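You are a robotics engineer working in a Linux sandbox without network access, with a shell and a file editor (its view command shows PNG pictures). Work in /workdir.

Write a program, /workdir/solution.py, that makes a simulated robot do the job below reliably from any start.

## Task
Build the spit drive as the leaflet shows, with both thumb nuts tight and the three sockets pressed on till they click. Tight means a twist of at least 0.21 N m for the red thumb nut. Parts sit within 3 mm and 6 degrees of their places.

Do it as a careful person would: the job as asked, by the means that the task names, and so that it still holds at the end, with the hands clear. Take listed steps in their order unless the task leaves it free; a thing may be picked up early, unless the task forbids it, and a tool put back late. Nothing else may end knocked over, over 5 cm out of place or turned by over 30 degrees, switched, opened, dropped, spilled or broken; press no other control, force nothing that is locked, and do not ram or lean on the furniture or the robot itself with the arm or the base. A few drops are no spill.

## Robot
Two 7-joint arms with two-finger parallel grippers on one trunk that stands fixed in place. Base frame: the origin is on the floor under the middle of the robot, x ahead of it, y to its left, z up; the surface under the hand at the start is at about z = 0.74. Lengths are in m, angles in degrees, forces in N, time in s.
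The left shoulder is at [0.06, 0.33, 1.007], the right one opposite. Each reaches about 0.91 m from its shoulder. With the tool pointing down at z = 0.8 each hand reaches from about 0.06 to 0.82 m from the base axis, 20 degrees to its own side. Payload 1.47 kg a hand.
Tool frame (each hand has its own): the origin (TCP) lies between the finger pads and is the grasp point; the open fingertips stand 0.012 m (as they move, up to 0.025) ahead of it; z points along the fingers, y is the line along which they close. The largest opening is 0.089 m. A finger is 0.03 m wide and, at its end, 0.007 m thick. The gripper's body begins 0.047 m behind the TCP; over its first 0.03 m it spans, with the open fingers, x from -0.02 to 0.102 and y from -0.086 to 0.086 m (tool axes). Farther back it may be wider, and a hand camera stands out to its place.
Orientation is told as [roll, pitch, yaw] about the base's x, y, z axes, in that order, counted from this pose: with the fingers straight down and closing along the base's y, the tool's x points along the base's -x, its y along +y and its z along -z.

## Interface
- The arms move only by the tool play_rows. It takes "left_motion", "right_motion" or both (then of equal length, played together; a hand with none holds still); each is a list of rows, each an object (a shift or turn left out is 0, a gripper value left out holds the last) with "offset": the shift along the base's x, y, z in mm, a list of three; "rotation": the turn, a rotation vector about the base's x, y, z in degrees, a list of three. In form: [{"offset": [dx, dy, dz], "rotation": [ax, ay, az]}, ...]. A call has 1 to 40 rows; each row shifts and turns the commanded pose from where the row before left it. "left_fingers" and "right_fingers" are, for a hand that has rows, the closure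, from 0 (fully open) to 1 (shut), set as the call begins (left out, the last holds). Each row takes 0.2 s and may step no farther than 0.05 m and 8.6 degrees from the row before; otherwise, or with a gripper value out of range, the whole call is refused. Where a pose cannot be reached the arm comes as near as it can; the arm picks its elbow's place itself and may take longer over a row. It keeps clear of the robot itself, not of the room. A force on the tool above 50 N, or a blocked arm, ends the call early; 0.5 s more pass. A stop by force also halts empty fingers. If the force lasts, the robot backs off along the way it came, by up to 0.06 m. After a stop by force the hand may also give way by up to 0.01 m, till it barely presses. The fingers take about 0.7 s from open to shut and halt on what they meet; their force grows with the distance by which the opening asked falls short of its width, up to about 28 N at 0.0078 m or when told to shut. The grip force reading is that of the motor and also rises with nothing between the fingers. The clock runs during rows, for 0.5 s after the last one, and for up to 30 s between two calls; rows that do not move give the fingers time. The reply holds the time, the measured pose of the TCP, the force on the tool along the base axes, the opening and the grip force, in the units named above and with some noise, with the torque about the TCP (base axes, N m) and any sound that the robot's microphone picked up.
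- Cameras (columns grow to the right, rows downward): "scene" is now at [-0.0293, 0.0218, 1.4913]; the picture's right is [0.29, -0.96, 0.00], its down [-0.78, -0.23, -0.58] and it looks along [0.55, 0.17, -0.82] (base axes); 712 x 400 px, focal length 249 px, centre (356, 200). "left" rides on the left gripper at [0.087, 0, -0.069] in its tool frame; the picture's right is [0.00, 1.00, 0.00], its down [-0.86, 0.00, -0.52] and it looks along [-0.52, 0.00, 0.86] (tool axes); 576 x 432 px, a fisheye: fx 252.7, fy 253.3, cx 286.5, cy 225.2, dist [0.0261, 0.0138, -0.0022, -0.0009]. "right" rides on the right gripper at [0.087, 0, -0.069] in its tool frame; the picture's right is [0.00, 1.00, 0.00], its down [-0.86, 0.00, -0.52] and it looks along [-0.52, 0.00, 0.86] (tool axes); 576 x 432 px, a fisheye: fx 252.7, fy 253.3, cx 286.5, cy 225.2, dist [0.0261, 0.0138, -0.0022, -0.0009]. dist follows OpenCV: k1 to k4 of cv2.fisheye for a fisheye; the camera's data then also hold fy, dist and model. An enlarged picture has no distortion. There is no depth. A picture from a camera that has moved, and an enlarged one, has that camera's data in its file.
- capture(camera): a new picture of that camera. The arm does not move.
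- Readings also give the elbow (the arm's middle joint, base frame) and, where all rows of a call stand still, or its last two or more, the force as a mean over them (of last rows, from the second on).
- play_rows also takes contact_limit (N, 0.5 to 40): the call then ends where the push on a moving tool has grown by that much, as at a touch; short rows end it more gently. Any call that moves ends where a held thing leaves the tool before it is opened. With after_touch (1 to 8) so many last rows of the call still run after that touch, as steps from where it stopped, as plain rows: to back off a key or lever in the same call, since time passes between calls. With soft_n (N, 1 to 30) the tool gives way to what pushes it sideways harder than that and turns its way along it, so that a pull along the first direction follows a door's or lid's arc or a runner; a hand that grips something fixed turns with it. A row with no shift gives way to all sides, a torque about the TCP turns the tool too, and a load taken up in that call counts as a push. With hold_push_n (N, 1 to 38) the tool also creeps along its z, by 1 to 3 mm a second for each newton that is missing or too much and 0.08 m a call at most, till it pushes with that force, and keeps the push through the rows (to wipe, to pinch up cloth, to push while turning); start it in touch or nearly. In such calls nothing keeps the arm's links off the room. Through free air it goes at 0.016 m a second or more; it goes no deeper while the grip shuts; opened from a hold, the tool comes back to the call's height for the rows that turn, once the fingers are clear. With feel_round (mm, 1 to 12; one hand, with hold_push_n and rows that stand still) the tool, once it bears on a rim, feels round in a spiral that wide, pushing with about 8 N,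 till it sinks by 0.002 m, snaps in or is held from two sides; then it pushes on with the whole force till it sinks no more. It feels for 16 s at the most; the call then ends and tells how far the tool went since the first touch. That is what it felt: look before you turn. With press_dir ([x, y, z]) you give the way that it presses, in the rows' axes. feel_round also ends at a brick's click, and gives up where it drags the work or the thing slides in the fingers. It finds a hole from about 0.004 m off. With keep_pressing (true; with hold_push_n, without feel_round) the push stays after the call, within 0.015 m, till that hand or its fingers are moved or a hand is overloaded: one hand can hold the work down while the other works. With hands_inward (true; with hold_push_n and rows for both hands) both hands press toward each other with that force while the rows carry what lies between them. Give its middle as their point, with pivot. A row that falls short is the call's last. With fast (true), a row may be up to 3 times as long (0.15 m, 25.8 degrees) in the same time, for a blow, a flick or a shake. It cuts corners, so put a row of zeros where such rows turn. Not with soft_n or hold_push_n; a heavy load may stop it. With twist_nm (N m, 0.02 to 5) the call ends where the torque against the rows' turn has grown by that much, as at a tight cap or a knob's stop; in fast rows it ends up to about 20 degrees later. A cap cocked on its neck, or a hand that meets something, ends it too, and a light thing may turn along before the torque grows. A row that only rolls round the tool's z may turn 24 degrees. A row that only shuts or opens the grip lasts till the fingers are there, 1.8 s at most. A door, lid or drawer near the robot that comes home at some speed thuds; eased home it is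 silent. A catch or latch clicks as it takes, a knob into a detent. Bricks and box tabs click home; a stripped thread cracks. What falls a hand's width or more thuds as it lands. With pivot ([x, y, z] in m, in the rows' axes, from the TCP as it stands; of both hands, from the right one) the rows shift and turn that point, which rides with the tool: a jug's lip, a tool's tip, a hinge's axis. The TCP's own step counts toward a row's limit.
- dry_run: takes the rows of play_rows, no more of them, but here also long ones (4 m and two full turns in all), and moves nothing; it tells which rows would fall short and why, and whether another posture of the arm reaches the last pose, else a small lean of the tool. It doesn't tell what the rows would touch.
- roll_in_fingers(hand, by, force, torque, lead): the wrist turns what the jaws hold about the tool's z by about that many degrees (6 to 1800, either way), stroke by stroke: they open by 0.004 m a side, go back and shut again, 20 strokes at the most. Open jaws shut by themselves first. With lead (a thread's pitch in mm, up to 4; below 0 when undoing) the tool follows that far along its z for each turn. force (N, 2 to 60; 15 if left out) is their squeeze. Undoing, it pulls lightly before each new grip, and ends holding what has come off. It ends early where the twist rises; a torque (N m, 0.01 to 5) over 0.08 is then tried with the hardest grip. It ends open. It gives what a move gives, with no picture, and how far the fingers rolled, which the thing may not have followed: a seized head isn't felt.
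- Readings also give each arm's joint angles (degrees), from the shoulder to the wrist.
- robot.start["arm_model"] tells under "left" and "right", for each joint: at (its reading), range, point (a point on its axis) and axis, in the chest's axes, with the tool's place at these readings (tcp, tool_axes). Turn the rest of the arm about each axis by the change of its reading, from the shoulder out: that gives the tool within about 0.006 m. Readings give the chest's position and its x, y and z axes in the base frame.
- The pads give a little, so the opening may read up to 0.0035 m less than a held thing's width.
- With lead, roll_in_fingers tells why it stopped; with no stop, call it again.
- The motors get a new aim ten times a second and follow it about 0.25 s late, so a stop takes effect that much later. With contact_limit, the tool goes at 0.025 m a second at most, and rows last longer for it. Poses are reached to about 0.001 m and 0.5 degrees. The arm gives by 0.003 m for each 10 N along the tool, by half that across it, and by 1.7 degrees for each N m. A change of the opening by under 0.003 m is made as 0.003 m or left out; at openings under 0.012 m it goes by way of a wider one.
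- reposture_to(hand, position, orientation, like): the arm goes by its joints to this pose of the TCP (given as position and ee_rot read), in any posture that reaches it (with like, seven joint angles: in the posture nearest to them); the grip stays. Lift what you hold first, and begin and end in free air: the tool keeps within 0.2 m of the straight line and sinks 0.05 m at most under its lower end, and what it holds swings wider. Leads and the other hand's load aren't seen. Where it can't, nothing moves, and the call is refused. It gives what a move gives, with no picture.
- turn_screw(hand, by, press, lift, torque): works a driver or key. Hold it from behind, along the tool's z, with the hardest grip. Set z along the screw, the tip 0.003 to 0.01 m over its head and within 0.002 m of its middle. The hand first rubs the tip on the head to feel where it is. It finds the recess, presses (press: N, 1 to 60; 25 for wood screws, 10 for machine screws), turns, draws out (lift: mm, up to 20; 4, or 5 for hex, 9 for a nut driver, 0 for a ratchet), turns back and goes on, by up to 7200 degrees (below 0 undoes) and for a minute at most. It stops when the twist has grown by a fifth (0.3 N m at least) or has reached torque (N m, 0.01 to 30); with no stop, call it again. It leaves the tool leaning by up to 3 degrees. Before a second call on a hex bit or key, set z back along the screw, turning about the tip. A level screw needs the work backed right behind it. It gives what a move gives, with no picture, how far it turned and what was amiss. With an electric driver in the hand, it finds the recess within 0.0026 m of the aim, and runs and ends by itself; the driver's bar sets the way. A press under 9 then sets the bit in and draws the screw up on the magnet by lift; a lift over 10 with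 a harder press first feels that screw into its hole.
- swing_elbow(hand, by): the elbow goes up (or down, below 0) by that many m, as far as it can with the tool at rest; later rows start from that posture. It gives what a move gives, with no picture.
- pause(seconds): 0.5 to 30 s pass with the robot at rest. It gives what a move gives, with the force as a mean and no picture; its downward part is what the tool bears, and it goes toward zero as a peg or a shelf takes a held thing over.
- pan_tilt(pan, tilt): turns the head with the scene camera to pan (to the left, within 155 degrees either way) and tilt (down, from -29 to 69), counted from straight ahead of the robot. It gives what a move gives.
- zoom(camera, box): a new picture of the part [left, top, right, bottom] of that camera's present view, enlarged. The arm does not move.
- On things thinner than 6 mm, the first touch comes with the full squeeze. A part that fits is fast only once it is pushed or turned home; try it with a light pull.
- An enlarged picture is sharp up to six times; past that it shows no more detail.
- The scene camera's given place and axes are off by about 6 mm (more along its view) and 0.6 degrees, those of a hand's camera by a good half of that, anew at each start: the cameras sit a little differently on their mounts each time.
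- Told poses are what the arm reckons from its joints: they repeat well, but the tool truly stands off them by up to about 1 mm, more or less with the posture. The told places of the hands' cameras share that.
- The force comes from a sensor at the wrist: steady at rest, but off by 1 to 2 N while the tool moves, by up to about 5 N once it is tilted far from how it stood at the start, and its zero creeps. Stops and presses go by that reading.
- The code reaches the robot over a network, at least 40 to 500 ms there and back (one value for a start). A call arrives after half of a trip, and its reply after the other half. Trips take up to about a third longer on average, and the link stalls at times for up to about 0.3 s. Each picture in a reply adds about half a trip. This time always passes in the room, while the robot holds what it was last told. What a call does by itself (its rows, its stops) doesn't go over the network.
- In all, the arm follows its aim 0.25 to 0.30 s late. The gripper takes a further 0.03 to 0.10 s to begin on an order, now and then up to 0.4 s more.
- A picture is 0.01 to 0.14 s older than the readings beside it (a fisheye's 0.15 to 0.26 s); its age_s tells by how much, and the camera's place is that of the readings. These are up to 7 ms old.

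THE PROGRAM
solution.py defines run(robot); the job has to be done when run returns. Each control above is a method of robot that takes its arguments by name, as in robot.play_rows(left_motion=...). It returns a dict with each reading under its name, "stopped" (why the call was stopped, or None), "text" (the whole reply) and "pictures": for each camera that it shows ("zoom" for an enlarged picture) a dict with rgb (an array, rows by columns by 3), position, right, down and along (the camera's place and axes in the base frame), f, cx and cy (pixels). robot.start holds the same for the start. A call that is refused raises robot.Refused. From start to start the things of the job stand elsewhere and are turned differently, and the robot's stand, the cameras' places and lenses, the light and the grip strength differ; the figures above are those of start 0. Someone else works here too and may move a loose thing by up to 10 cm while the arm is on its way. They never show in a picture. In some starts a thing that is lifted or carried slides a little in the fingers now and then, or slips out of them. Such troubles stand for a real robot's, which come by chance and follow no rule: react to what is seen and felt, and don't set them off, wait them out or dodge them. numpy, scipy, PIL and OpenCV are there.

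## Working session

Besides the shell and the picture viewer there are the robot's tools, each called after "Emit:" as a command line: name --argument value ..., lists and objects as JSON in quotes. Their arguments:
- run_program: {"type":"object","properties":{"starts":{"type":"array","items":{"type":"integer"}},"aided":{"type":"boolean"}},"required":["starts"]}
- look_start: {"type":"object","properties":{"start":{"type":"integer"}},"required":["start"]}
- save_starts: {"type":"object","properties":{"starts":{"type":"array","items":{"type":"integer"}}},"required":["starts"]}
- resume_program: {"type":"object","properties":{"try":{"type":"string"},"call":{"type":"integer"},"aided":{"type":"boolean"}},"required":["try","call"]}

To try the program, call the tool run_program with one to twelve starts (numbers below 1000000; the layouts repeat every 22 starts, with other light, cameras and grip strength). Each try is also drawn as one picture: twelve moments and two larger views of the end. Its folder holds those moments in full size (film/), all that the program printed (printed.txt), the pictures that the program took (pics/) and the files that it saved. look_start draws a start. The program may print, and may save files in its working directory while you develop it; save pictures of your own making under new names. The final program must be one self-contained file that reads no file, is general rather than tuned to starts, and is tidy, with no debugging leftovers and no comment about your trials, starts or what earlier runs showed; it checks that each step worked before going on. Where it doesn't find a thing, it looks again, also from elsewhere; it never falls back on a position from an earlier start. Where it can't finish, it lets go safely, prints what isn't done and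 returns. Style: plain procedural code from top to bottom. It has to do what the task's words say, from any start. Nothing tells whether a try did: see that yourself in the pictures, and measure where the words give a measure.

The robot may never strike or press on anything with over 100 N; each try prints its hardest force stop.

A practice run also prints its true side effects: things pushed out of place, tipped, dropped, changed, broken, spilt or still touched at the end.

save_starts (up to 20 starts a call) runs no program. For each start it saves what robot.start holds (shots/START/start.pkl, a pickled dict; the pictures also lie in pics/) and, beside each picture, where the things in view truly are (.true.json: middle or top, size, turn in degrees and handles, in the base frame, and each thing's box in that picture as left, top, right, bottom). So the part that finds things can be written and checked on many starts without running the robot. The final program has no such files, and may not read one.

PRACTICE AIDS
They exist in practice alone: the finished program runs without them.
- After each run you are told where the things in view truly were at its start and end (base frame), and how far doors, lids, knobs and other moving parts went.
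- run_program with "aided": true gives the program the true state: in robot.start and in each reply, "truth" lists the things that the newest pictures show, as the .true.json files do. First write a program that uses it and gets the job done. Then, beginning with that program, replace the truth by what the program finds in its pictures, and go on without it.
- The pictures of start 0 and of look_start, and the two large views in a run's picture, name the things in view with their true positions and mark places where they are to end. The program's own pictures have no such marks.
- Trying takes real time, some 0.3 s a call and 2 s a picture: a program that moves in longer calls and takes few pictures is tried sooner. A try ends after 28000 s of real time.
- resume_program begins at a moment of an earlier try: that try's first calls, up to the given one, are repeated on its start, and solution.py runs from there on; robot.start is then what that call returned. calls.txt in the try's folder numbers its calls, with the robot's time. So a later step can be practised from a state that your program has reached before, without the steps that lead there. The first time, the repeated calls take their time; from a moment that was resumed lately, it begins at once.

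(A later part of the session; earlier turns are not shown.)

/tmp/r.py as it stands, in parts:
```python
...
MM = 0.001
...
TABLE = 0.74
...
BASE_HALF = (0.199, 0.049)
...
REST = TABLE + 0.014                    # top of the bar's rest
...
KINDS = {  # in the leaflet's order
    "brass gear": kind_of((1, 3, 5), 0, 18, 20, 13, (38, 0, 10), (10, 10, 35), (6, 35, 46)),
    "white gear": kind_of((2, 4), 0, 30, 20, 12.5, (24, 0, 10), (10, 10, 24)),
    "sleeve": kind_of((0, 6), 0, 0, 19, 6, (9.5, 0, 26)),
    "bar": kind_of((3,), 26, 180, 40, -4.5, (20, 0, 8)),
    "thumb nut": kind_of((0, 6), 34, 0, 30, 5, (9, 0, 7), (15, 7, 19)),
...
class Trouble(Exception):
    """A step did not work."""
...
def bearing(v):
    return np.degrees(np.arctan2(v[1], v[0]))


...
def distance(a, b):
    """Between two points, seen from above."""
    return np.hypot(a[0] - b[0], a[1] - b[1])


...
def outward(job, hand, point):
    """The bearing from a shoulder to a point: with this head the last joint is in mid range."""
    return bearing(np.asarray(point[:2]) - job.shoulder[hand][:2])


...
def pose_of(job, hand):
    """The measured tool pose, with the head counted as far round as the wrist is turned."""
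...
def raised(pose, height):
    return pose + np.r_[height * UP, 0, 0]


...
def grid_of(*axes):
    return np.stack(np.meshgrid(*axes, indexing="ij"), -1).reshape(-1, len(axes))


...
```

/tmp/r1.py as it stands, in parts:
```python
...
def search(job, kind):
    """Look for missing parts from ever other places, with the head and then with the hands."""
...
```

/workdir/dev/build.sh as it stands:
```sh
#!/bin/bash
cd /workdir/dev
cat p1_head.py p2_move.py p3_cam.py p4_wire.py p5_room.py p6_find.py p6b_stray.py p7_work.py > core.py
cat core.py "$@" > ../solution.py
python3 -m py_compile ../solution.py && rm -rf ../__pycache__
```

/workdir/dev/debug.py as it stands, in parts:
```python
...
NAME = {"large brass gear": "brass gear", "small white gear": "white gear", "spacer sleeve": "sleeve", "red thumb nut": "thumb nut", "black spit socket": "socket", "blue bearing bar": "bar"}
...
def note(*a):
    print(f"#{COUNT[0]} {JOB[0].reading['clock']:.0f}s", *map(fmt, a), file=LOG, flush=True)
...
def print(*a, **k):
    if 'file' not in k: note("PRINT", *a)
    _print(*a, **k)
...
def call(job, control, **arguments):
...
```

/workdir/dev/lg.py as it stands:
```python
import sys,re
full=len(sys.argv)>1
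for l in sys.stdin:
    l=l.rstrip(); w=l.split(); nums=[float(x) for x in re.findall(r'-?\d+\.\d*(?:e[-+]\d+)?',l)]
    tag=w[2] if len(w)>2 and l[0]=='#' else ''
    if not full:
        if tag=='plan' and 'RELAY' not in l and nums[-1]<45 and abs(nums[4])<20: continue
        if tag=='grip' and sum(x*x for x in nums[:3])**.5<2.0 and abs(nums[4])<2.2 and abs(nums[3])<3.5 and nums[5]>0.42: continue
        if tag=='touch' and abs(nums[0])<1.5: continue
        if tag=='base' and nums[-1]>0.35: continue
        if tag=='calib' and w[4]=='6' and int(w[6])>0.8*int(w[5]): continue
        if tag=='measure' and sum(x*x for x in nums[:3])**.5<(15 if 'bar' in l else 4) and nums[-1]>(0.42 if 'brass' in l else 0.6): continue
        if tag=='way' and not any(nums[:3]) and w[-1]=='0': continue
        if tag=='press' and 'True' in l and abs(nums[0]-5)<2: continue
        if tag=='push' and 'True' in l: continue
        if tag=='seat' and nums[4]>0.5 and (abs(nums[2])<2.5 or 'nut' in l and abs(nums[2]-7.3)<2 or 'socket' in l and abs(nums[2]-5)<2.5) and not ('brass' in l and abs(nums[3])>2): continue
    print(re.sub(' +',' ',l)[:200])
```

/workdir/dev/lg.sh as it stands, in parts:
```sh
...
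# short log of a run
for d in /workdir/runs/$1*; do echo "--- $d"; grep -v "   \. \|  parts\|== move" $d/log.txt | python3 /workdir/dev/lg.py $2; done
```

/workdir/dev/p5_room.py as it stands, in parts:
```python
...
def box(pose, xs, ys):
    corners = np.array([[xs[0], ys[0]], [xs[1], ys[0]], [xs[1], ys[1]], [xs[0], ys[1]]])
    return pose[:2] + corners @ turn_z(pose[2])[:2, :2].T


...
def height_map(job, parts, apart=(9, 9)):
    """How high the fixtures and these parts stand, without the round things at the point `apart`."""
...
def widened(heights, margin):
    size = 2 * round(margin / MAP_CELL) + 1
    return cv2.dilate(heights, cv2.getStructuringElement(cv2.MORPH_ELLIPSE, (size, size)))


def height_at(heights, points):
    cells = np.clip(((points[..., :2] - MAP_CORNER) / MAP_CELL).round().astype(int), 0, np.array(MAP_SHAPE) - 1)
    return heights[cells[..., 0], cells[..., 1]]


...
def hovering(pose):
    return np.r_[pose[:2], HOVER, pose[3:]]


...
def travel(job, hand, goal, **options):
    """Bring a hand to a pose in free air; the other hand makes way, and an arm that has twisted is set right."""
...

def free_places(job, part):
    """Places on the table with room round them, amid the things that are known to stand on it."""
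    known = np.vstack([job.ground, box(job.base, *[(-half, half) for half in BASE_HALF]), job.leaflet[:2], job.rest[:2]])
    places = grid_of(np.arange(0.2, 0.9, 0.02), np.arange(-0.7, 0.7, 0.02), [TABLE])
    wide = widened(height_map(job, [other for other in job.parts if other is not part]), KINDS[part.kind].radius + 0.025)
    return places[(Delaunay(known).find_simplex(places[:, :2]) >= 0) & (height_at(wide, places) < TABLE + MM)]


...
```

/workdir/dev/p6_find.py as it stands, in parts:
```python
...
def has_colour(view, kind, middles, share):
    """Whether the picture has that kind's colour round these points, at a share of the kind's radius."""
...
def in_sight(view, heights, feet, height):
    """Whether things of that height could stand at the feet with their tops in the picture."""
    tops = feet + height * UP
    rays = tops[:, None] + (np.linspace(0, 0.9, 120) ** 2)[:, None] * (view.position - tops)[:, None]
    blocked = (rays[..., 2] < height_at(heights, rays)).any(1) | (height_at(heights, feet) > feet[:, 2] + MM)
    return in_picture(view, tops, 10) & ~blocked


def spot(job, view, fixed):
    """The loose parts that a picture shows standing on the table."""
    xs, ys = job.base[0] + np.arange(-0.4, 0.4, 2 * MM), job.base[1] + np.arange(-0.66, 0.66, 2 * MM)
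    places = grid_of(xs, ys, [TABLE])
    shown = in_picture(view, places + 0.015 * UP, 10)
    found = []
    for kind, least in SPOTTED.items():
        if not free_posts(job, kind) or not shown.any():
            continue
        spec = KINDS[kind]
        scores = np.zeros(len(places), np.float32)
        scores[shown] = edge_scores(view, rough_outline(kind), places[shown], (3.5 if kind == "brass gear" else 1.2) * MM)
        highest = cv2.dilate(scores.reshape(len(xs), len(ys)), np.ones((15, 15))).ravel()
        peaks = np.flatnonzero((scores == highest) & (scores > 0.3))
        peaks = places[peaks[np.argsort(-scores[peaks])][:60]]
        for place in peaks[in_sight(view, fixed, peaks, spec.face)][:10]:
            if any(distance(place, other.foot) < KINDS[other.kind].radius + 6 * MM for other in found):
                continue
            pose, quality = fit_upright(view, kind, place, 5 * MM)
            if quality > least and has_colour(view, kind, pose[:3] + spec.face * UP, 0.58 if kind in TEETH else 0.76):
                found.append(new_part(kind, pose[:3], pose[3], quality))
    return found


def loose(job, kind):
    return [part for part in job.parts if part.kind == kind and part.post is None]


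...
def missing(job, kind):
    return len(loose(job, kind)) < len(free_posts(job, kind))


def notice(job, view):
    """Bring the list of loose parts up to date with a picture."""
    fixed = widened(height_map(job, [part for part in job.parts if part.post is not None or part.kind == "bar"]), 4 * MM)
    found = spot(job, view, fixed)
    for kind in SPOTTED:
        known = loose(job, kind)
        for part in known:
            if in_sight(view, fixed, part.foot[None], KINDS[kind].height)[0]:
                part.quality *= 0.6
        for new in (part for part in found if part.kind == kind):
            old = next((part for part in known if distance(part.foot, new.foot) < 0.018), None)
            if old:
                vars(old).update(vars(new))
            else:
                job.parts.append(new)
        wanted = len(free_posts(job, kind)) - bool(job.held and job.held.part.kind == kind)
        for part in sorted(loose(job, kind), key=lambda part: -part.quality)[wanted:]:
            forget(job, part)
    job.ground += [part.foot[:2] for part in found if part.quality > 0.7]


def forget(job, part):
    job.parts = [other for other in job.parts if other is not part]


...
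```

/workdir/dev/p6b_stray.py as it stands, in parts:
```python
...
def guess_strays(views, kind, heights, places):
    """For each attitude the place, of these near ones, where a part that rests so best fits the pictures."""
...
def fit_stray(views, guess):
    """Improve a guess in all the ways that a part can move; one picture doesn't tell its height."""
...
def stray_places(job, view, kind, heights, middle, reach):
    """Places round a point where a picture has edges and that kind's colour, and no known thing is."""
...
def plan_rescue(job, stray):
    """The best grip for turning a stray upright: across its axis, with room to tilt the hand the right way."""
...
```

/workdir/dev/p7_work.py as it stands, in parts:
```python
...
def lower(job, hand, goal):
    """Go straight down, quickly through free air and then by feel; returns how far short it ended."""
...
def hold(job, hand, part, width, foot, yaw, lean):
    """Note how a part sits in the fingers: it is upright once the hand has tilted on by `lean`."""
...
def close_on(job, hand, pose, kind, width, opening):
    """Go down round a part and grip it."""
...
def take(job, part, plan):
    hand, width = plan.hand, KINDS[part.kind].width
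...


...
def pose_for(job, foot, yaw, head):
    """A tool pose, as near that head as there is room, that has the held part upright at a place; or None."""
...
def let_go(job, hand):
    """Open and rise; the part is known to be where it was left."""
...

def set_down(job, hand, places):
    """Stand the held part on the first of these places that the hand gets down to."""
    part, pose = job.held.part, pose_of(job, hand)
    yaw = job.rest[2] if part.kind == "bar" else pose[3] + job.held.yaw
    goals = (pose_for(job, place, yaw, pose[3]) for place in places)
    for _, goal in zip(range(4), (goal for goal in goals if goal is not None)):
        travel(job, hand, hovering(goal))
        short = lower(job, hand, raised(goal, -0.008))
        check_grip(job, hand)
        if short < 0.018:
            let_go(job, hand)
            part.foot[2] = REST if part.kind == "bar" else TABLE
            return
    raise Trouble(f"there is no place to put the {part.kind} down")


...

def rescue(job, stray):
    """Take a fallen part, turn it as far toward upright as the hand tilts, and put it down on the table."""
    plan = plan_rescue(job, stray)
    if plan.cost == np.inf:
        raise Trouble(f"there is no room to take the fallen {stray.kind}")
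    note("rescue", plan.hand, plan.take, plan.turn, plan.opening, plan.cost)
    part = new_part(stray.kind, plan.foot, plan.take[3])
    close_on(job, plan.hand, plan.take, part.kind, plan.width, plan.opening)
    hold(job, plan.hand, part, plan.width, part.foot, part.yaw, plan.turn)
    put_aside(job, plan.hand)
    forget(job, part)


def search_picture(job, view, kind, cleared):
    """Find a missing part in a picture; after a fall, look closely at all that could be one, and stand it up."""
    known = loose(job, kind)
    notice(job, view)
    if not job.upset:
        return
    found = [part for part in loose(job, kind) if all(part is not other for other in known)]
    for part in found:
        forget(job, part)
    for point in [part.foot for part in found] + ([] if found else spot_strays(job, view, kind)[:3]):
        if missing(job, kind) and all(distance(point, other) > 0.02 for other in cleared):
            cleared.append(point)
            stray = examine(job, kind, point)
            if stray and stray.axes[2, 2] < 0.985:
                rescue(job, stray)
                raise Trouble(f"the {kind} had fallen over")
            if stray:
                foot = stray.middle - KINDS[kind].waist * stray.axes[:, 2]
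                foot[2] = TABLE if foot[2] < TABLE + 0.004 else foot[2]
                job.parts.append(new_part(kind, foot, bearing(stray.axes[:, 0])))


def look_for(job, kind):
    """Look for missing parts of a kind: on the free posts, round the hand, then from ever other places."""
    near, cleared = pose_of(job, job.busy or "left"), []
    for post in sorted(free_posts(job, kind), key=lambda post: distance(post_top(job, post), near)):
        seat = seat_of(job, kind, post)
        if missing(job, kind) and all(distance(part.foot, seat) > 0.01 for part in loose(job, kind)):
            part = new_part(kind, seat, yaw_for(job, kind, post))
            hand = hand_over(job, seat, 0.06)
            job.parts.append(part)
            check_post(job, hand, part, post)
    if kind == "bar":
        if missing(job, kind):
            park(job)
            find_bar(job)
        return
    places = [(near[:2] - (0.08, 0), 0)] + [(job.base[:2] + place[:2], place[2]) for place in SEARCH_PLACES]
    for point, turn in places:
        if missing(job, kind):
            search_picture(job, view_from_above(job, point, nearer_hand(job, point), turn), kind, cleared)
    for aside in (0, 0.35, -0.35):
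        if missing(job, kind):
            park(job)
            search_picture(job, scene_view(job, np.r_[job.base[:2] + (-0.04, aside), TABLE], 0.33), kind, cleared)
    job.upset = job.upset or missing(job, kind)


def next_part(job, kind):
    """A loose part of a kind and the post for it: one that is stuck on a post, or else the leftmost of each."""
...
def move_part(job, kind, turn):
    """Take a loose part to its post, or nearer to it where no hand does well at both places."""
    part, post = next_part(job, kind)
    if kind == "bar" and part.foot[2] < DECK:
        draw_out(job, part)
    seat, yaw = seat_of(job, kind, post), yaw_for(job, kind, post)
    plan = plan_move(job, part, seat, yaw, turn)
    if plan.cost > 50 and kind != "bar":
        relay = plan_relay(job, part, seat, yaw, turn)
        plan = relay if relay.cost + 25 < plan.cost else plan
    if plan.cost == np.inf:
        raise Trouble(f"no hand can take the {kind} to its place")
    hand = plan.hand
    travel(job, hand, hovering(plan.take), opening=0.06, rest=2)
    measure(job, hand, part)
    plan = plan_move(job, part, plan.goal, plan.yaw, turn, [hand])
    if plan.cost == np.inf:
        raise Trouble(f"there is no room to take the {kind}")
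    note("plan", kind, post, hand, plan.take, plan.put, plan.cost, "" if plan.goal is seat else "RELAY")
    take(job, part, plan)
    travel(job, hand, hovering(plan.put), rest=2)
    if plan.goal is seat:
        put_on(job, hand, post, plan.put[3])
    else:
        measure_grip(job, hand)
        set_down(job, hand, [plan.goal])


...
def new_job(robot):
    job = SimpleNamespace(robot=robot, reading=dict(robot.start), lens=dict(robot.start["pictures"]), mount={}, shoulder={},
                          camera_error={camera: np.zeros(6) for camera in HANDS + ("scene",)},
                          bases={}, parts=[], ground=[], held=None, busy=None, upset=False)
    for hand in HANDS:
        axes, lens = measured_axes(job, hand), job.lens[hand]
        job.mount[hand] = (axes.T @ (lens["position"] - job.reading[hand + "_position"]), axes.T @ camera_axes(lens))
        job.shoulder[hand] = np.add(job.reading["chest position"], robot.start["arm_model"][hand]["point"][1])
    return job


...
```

View /tmp/g.png

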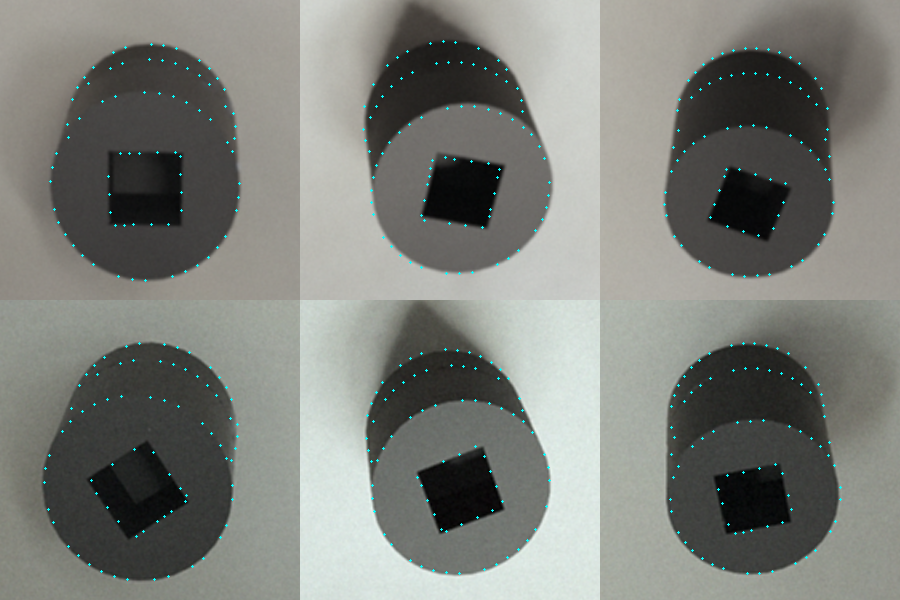

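```bash
cd /workdir/dev && cat > ed.py <<'E'
def sub(f,a,b):
    f='/workdir/dev/'+f; s=open(f).read(); assert s.count(a)==1,(f,s.count(a),a); open(f,'w').write(s.replace(a,b,1))
def fn(f,name,new):
    """replace a whole top-level function"""
    import re
    f='/workdir/dev/'+f; s=open(f).read()
    m=re.search(r'^(@lru_cache\n)?def '+name+r'\(.*?(?=\n\n\n|\Z)',s,re.S|re.M); assert m,name
    open(f,'w').write(s[:m.start()]+new.strip('\n')+s[m.end():] if new.strip() else s[:m.start()]+s[m.end()+3:])
E
python3 - <<'E'
from ed import *
fn('p6_find.py','new_part','''
def new_part(kind, foot, yaw, quality=1.0, doubtful=False):
    """A part is loose till it has a post, and fast once it is screwed or pressed down where it needs that.

    It is doubtful where it may have fallen and landed the wrong way up.
    """
    return SimpleNamespace(kind=kind, foot=foot, yaw=yaw, quality=quality, doubtful=doubtful, post=None, fast=False)
''')
sub('p6_find.py',"found.append(new_part(kind, pose[:3], pose[3], quality))","found.append(new_part(kind, pose[:3], pose[3], quality, job.upset))")
sub('p6_find.py',"vars(old).update(vars(new))","vars(old).update(foot=new.foot, yaw=new.yaw, quality=new.quality)")
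fn('p6b_stray.py','spot_strays','''
def spot_stray(job, view, kind):
    """The likeliest place in a picture for a stray of that kind that has not been looked at yet, or None."""
    heights, guesses = height_map(job, job.parts), []
    for tile in job.base[:2] + grid_of(np.arange(-0.36, 0.37, 0.06), np.arange(-0.66, 0.67, 0.06)):
        places = stray_places(job, view, kind, heights, tile, 0.03)
        if len(places):
            guesses += guess_strays([view], kind, heights, places)[:1]
    fresh = [guess for guess in guesses if all(distance(guess.middle, point) > 0.02 for point in job.cleared)]
    best, place = 0.3 if kind == "brass gear" else 1.0, None
    for guess in sorted(fresh, key=lambda guess: -guess.quality)[:10]:
        stray = fit_stray([view], guess)
        if (guess.quality + stray.quality > best and has_colour(view, kind, stray.middle, 0.6)
                and in_sight(view, heights, stray.middle[None], 0)[0]):
            best, place = guess.quality + stray.quality, guess.middle
    note("hunch", kind, best, place)
    return place
''')
fn('p5_room.py','free_places','''
def free_places(job, part, room=0.025):
    """Places on the table with room round them, amid the things that are known to stand on it."""
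    known = np.vstack([job.ground, box(job.base, *[(-half, half) for half in BASE_HALF]), job.leaflet[:2], job.rest[:2]])
    places = grid_of(np.arange(0.2, 0.9, 0.02), np.arange(-0.7, 0.7, 0.02), [TABLE])
    wide = widened(height_map(job, [other for other in job.parts if other is not part]), KINDS[part.kind].radius + room)
    return places[(Delaunay(known).find_simplex(places[:, :2]) >= 0) & (height_at(wide, places) < TABLE + MM)]
''')
fn('p7_work.py','set_down','''
def set_down(job, hand, places, head=None):
    """Stand the held part on the first of these places that the hand gets down to."""
    part, head = job.held.part, pose_of(job, hand)[3] if head is None else head
    yaw = job.rest[2] if part.kind == "bar" else head + job.held.yaw
    goals = (pose_for(job, place, yaw, head) for place in places)
    for _, goal in zip(range(4), (goal for goal in goals if goal is not None)):
        travel(job, hand, hovering(goal))
        short = lower(job, hand, raised(goal, -0.008))
        check_grip(job, hand)
        if short < 0.018:
            let_go(job, hand)
            part.foot[2] = REST if part.kind == "bar" else TABLE
            return
    raise Trouble(f"there is no place to put the {part.kind} down")
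''')
fn('p7_work.py','rescue','''
def rescue(job, stray):
    """Turn a fallen part as far toward upright as the hand tilts, and put it where there is room to do that again."""
    plan = plan_rescue(job, stray)
    if plan.cost == np.inf:
        raise Trouble(f"there is no room to take the fallen {stray.kind}")
    note("rescue", plan.hand, plan.take, plan.turn, plan.opening, plan.cost)
    hand, part = plan.hand, new_part(stray.kind, plan.foot, plan.take[3], doubtful=True)
    close_on(job, hand, plan.take, part.kind, plan.width, plan.opening)
    hold(job, hand, part, plan.width, part.foot, part.yaw, plan.turn)
    handy = job.shoulder[hand][:2] + (0.42, 0)
    places = [place for room in (0.09, 0.05, 0.025)
              for place in sorted(free_places(job, part, room), key=lambda place: distance(place, handy))[:16:4]]
    set_down(job, hand, places, outward(job, hand, handy))
    return part
''')
fn('p7_work.py','search_picture','''
def stand_up(job, kind, point):
    """Look closely at what may be a fallen part, and turn it over till it stands."""
    job.cleared.append(point)
    for _ in range(4):
        for part in loose(job, kind):
            if distance(part.foot, point) < KINDS[kind].radius + 0.01:
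                forget(job, part)
        stray = examine(job, kind, point)
        if not stray:
            return
        job.cleared.clear()
        if stray.axes[2, 2] > 0.98:
            foot = stray.middle - KINDS[kind].waist * stray.axes[:, 2]
            foot[2] = TABLE if foot[2] < TABLE + 0.004 else foot[2]
            job.parts.append(new_part(kind, foot, bearing(stray.axes[:, 0])))
            return
        print(f"A {kind} has fallen over; standing it up.")
        point = rescue(job, stray).foot


def search_picture(job, view, kind):
    """Look for a missing part in a picture; after a fall it may lie any way up."""
    notice(job, view)
    point = spot_stray(job, view, kind) if job.upset and missing(job, kind) else None
    if point is not None:
        stand_up(job, kind, point)
''')
s=open('p7_work.py').read()
s=s.replace("near, cleared = pose_of(job, job.busy or \"left\"), []","near = pose_of(job, job.busy or \"left\")").replace(", kind, cleared)",", kind)")
s=s.replace("bases={}, parts=[], ground=[], held=None","bases={}, parts=[], ground=[], cleared=[], held=None")
open('p7_work.py','w').write(s)
sub('p7_work.py','''    part, post = next_part(job, kind)
    if kind == "bar" and''','''    part, post = next_part(job, kind)
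    if part.doubtful:
        stand_up(job, kind, part.foot)
        if missing(job, kind):
            raise Trouble(f"no {kind} is where one seemed to be")
        return
    if kind == "bar" and''')
E
cat > x_slip.py <<'E'
# ======== forced slip-outs (dev only)
import os
SLIP = dict(p=0.3, rng=None, left=4)
_follow = follow_way
_move = move
def follow_way(job, hand, goal, **options):
    global move
    if SLIP["rng"] is None: SLIP["rng"] = np.random.default_rng(int(job.base[0] * 1e6))
    rng = SLIP["rng"]
    if job.held and distance(pose_of(job, hand), goal) > 0.08 and not job.held.part.doubtful and SLIP["left"] and rng.random() < SLIP["p"]:
        def slipping(job, hand, *goals, **o):
            global move
            move = _move
            k = int(rng.integers(2, len(goals) - 1)); SLIP["left"] -= 1
            _move(job, hand, *goals[:max(k - 2, 1)], step=o["step"])
            note("FORCED SLIP", job.held.part.kind, pose_of(job, hand))
            return _move(job, hand, *goals[max(k - 2, 1):k + 3], step=o["step"], opening=job.held.width + 0.004)
        move = slipping
    try: return _follow(job, hand, goal, **options)
    finally: move = _move
def check_grip(job, hand, _c=check_grip):
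    try: _c(job, hand)
    except Trouble:
        call(job, "pause", seconds=1.0); raise
_examine = examine
def examine(job, kind, point):
    s = _examine(job, kind, point)
    T = [t for t in job.reading.get("truth") or [] if NAME.get(t["name"]) == kind and distance(t["centre"], point) < 0.06]
    note("truly", [(t["centre"], t["tilt"]) for t in T])
    return s
E
python3 - <<'E'
s=open('/workdir/dev/lg.py').read()
s=s.replace("        if tag=='way'","        if tag=='seat' and nums[4]<0.33 and nums[-1]<0.36: continue\n        if tag=='way'")
s=s.replace("abs(nums[2])<2.5 or","abs(nums[2])<3 or").replace("'brass' in l and abs(nums[3])>2","'brass' in l and abs(nums[3])>4")
open('/workdir/dev/lg.py','w').write(s)
E
./build.sh debug.py
```

```text
(no output)
```

Emit:
run_program --starts '[8,16,12,9]' --aided true

```text
start 8: the program ran to its end; ended at 1182 s after 484 calls; force stops 0; side effects: none; picture: runs/024_start8/film.png
truly, at the start (base frame, m): large brass gear middle [0.623, 0.276, 0.763], turned -46.0 degrees; large brass gear middle [0.607, 0.488, 0.763], turned 17.0 degrees; large brass gear middle [0.406, 0.276, 0.763], turned -137.0 degrees; small white gear middle [0.645, -0.349, 0.752], turned 63.0 degrees; spacer sleeve middle [0.515, 0.466, 0.753], turned -105.0 degrees; small white gear middle [0.642, -0.222, 0.752], turned -30.0 degrees; spacer sleeve middle [0.383, 0.034, 0.753], turned -129.0 degrees; blue bearing bar middle [0.485, -0.031, 0.758], turned -91.0 degrees; red thumb nut middle [0.377, -0.325, 0.749], turned -2.0 degrees; red thumb nut middle [0.553, -0.526, 0.749], turned 84.0 degrees; black spit socket middle [0.466, -0.297, 0.756], turned 92.0 degrees; black spit socket middle [0.691, -0.471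, 0.756], turned -157.0 degrees; black spit socket middle [0.534, -0.358, 0.756], turned 148.0 degrees; bar rest middle [0.485, -0.031, 0.747], turned -91.0 degrees
truly, at the end (base frame, m): large brass gear middle [0.575, 0.01, 0.813], turned -73.0 degrees; large brass gear middle [0.575, 0.123, 0.813], turned 0.0 degrees; large brass gear middle [0.575, -0.104, 0.813], turned -163.0 degrees; small white gear middle [0.575, -0.047, 0.802], turned 78.0 degrees; spacer sleeve middle [0.575, 0.188, 0.803], turned 158.0 degrees; small white gear middle [0.575, 0.066, 0.802], turned -13.0 degrees; spacer sleeve middle [0.575, -0.168, 0.803], turned -87.0 degrees; blue bearing bar middle [0.575, 0.01, 0.82], turned -90.0 degrees; red thumb nut middle [0.575, 0.188, 0.833], turned 36.0 degrees; red thumb nut middle [0.575, -0.168, 0.833], turned 124.0 degrees; black spit socket middle [0.575, 0.123, 0.841], turned 91.0 degrees; black spit socket middle [0.691, -0.471, 0.756], turned -157.0 degrees; black spit socket middle [0.576, 0.01, 0.846], turned 1.0 degrees
the socket slipped out of the fingers; trying again
A socket has fallen over; standing it up.
the right hand was stopped on its way: the arm does not reach there; trying again
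the right hand was stopped on its way: the arm does not reach there; trying again
something is in the fingers' way to the socket; trying again
the right hand was stopped on its way: the arm does not reach there; trying again
the right hand was stopped on its way: the arm does not reach there; trying again
something is in the fingers' way to the socket; trying again
the right hand was stopped on its way: the arm does not reach there; trying again
something is in the fingers' way to the socket; trying again
the right hand was stopped on its way: the arm does not reach there; trying again
the right hand was stopped on its way: the arm does not reach there; trying again
Giving up: the socket does not sit right on its post.
Not done: socket

start 16: the program ran to its end; ended at 1189 s after 504 calls; force stops 0; side effects: none; picture: runs/024_start16/film.png
truly, at the start (base frame, m): large brass gear middle [0.654, 0.224, 0.763], turned 6.0 degrees; large brass gear middle [0.661, 0.332, 0.763], turned -4.0 degrees; large brass gear middle [0.591, 0.467, 0.763], turned -163.0 degrees; small white gear middle [0.596, -0.31, 0.752], turned 109.0 degrees; spacer sleeve middle [0.401, 0.319, 0.753], turned -138.0 degrees; small white gear middle [0.729, -0.266, 0.752], turned 83.0 degrees; spacer sleeve middle [0.528, 0.386, 0.753], turned -111.0 degrees; blue bearing bar middle [0.49, 0.088, 0.758], turned -94.0 degrees; red thumb nut middle [0.363, -0.123, 0.749], turned 25.0 degrees; red thumb nut middle [0.595, -0.392, 0.749], turned 43.0 degrees; black spit socket middle [0.684, -0.021, 0.756], turned -141.0 degrees; black spit socket middle [0.666, -0.092, 0.756], turned 80.0 degrees; black spit socket middle [0.532, -0.177, 0.756], turned -167.0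 degrees; bar rest middle [0.49, 0.088, 0.747], turned -94.0 degrees
truly, at the end (base frame, m): large brass gear middle [0.575, -0.003, 0.813], turned 36.0 degrees; large brass gear middle [0.575, 0.11, 0.813], turned -18.0 degrees; large brass gear middle [0.575, 0.223, 0.813], turned 179.0 degrees; small white gear middle [0.575, 0.054, 0.802], turned 134.0 degrees; spacer sleeve middle [0.575, 0.288, 0.803], turned -98.0 degrees; small white gear middle [0.575, 0.166, 0.802], turned 135.0 degrees; spacer sleeve middle [0.575, -0.068, 0.803], turned 47.0 degrees; blue bearing bar middle [0.576, 0.109, 0.82], turned -90.0 degrees; red thumb nut middle [0.575, 0.288, 0.833], turned 45.0 degrees; red thumb nut middle [0.575, -0.068, 0.833], turned 75.0 degrees; black spit socket middle [0.575, 0.223, 0.841], turned -89.0 degrees; black spit socket middle [0.575, 0.11, 0.841], turned 90.0 degrees; black spit socket middle [0.575, -0.003, 0.841], turned -180.0 degrees
the sleeve slipped out of the fingers; trying again
no sleeve is where one seemed to be; trying again
A sleeve has fallen over; standing it up.
there is no room to take the fallen sleeve; trying again
A sleeve has fallen over; standing it up.
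A sleeve has fallen over; standing it up.
the left hand was stopped on its way: the arm does not reach there; trying again
A sleeve has fallen over; standing it up.
the fingers did not get the sleeve; trying again
The spit drive is built.

start 12: the program ran to its end; ended at 1198 s after 468 calls; force stops 0; side effects: none; picture: runs/024_start12/film.png
truly, at the start (base frame, m): large brass gear middle [0.618, 0.482, 0.763], turned 68.0 degrees; large brass gear middle [0.71, 0.186, 0.763], turned 34.0 degrees; large brass gear middle [0.596, 0.323, 0.763], turned 111.0 degrees; small white gear middle [0.768, 0.032, 0.752], turned -116.0 degrees; spacer sleeve middle [0.734, 0.32, 0.753], turned 82.0 degrees; small white gear middle [0.67, -0.347, 0.752], turned -31.0 degrees; spacer sleeve middle [0.525, 0.024, 0.753], turned 100.0 degrees; blue bearing bar middle [0.454, -0.077, 0.758], turned -90.0 degrees; red thumb nut middle [0.702, -0.178, 0.749], turned -93.0 degrees; red thumb nut middle [0.492, -0.335, 0.749], turned 60.0 degrees; black spit socket middle [0.51, -0.394, 0.756], turned 2.0 degrees; black spit socket middle [0.553, -0.487, 0.756], turned 34.0 degrees; black spit socket middle [0.854, -0.274, 0.756], turned 105.0 degrees; bar rest middle [0.454, -0.077, 0.747], turned -90.0 degrees
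truly, at the end (base frame, m): large brass gear middle [0.625, 0.123, 0.813], turned 49.0 degrees; large brass gear middle [0.625, -0.104, 0.813], turned -125.0 degrees; large brass gear middle [0.625, 0.01, 0.813], turned 108.0 degrees; small white gear middle [0.625, 0.067, 0.802], turned -101.0 degrees; spacer sleeve middle [0.625, 0.188, 0.803], turned -8.0 degrees; small white gear middle [0.625, -0.047, 0.802], turned -13.0 degrees; spacer sleeve middle [0.49, 0.011, 0.749], turned -38.0 degrees; blue bearing bar middle [0.454, -0.077, 0.758], turned -90.0 degrees; red thumb nut middle [0.492, -0.335, 0.749], turned 60.0 degrees; black spit socket middle [0.51, -0.394, 0.756], turned 2.0 degrees; black spit socket middle [0.553, -0.487, 0.756], turned 34.0 degrees; black spit socket middle [0.854, -0.274, 0.756], turned 105.0 degrees
the sleeve slipped out of the fingers; trying again
no sleeve is where one seemed to be; trying again
A sleeve has fallen over; standing it up.
there is no room to take the fallen sleeve; trying again
A sleeve has fallen over; standing it up.
there is no room to take the fallen sleeve; trying again
A sleeve has fallen over; standing it up.
there is no room to take the fallen sleeve; trying again
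no sleeve is where one seemed to be; trying again
A sleeve has fallen over; standing it up.
there is no room to take the fallen sleeve; trying again
no sleeve is where one seemed to be; trying again
A sleeve has fallen over; standing it up.
there is no room to take the fallen sleeve; trying again
no sleeve is where one seemed to be; trying again
A sleeve has fallen over; standing it up.
there is no room to take the fallen sleeve; trying again
A sleeve has fallen over; standing it up.
Giving up: there is no room to take the fallen sleeve.
Not done: sleeve, bar, thumb nut, socket

start 9: the program ran to its end; ended at 2917 s after 1008 calls; force stops 0; side effects: none; picture: runs/024_start9/film.png
truly, at the start (base frame, m): large brass gear middle [0.543, 0.525, 0.763], turned -55.0 degrees; large brass gear middle [0.732, 0.392, 0.763], turned 71.0 degrees; large brass gear middle [0.518, 0.333, 0.763], turned 156.0 degrees; small white gear middle [0.727, -0.057, 0.752], turned 98.0 degrees; spacer sleeve middle [0.582, 0.427, 0.753], turned 175.0 degrees; small white gear middle [0.456, -0.174, 0.752], turned -109.0 degrees; spacer sleeve middle [0.459, 0.522, 0.753], turned 177.0 degrees; blue bearing bar middle [0.518, 0.071, 0.758], turned -83.0 degrees; red thumb nut middle [0.657, -0.174, 0.749], turned -174.0 degrees; red thumb nut middle [0.583, -0.311, 0.749], turned -155.0 degrees; black spit socket middle [0.54, -0.237, 0.756], turned -82.0 degrees; black spit socket middle [0.616, -0.386, 0.756], turned -7.0 degrees; black spit socket middle [0.405, 0.075, 0.756], turned -69.0 degrees; bar rest middle [0.518, 0.071, 0.747], turned -83.0 degrees
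truly, at the end (base frame, m): large brass gear middle [0.625, 0.223, 0.813], turned -72.0 degrees; large brass gear middle [0.625, 0.11, 0.813], turned 53.0 degrees; large brass gear middle [0.625, -0.004, 0.813], turned 125.0 degrees; small white gear middle [0.625, 0.166, 0.802], turned 104.0 degrees; spacer sleeve middle [0.625, -0.068, 0.803], turned 69.0 degrees; small white gear middle [0.625, 0.053, 0.802], turned -104.0 degrees; spacer sleeve middle [0.625, 0.287, 0.803], turned -114.0 degrees; blue bearing bar middle [0.625, 0.11, 0.82], turned -90.0 degrees; red thumb nut middle [0.583, 0.241, 0.749], turned -66.0 degrees; red thumb nut middle [0.625, 0.288, 0.833], turned -80.0 degrees; black spit socket middle [0.54, -0.237, 0.756], turned -82.0 degrees; black spit socket middle [0.616, -0.386, 0.756], turned -7.0 degrees; black spit socket middle [0.405, 0.075, 0.756], turned -69.0 degrees
the thumb nut slipped out of the fingers; trying again
no thumb nut is where one seemed to be; trying again
no loose thumb nut is to be seen; trying again
no loose thumb nut is to be seen; trying again
no loose thumb nut is to be seen; trying again
no loose thumb nut is to be seen; trying again
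no loose thumb nut is to be seen; trying again
no loose thumb nut is to be seen; trying again
no loose thumb nut is to be seen; trying again
no loose thumb nut is to be seen; trying again
no loose thumb nut is to be seen; trying again
Giving up: no loose thumb nut is to be seen.
Not done: thumb nut, socket
```

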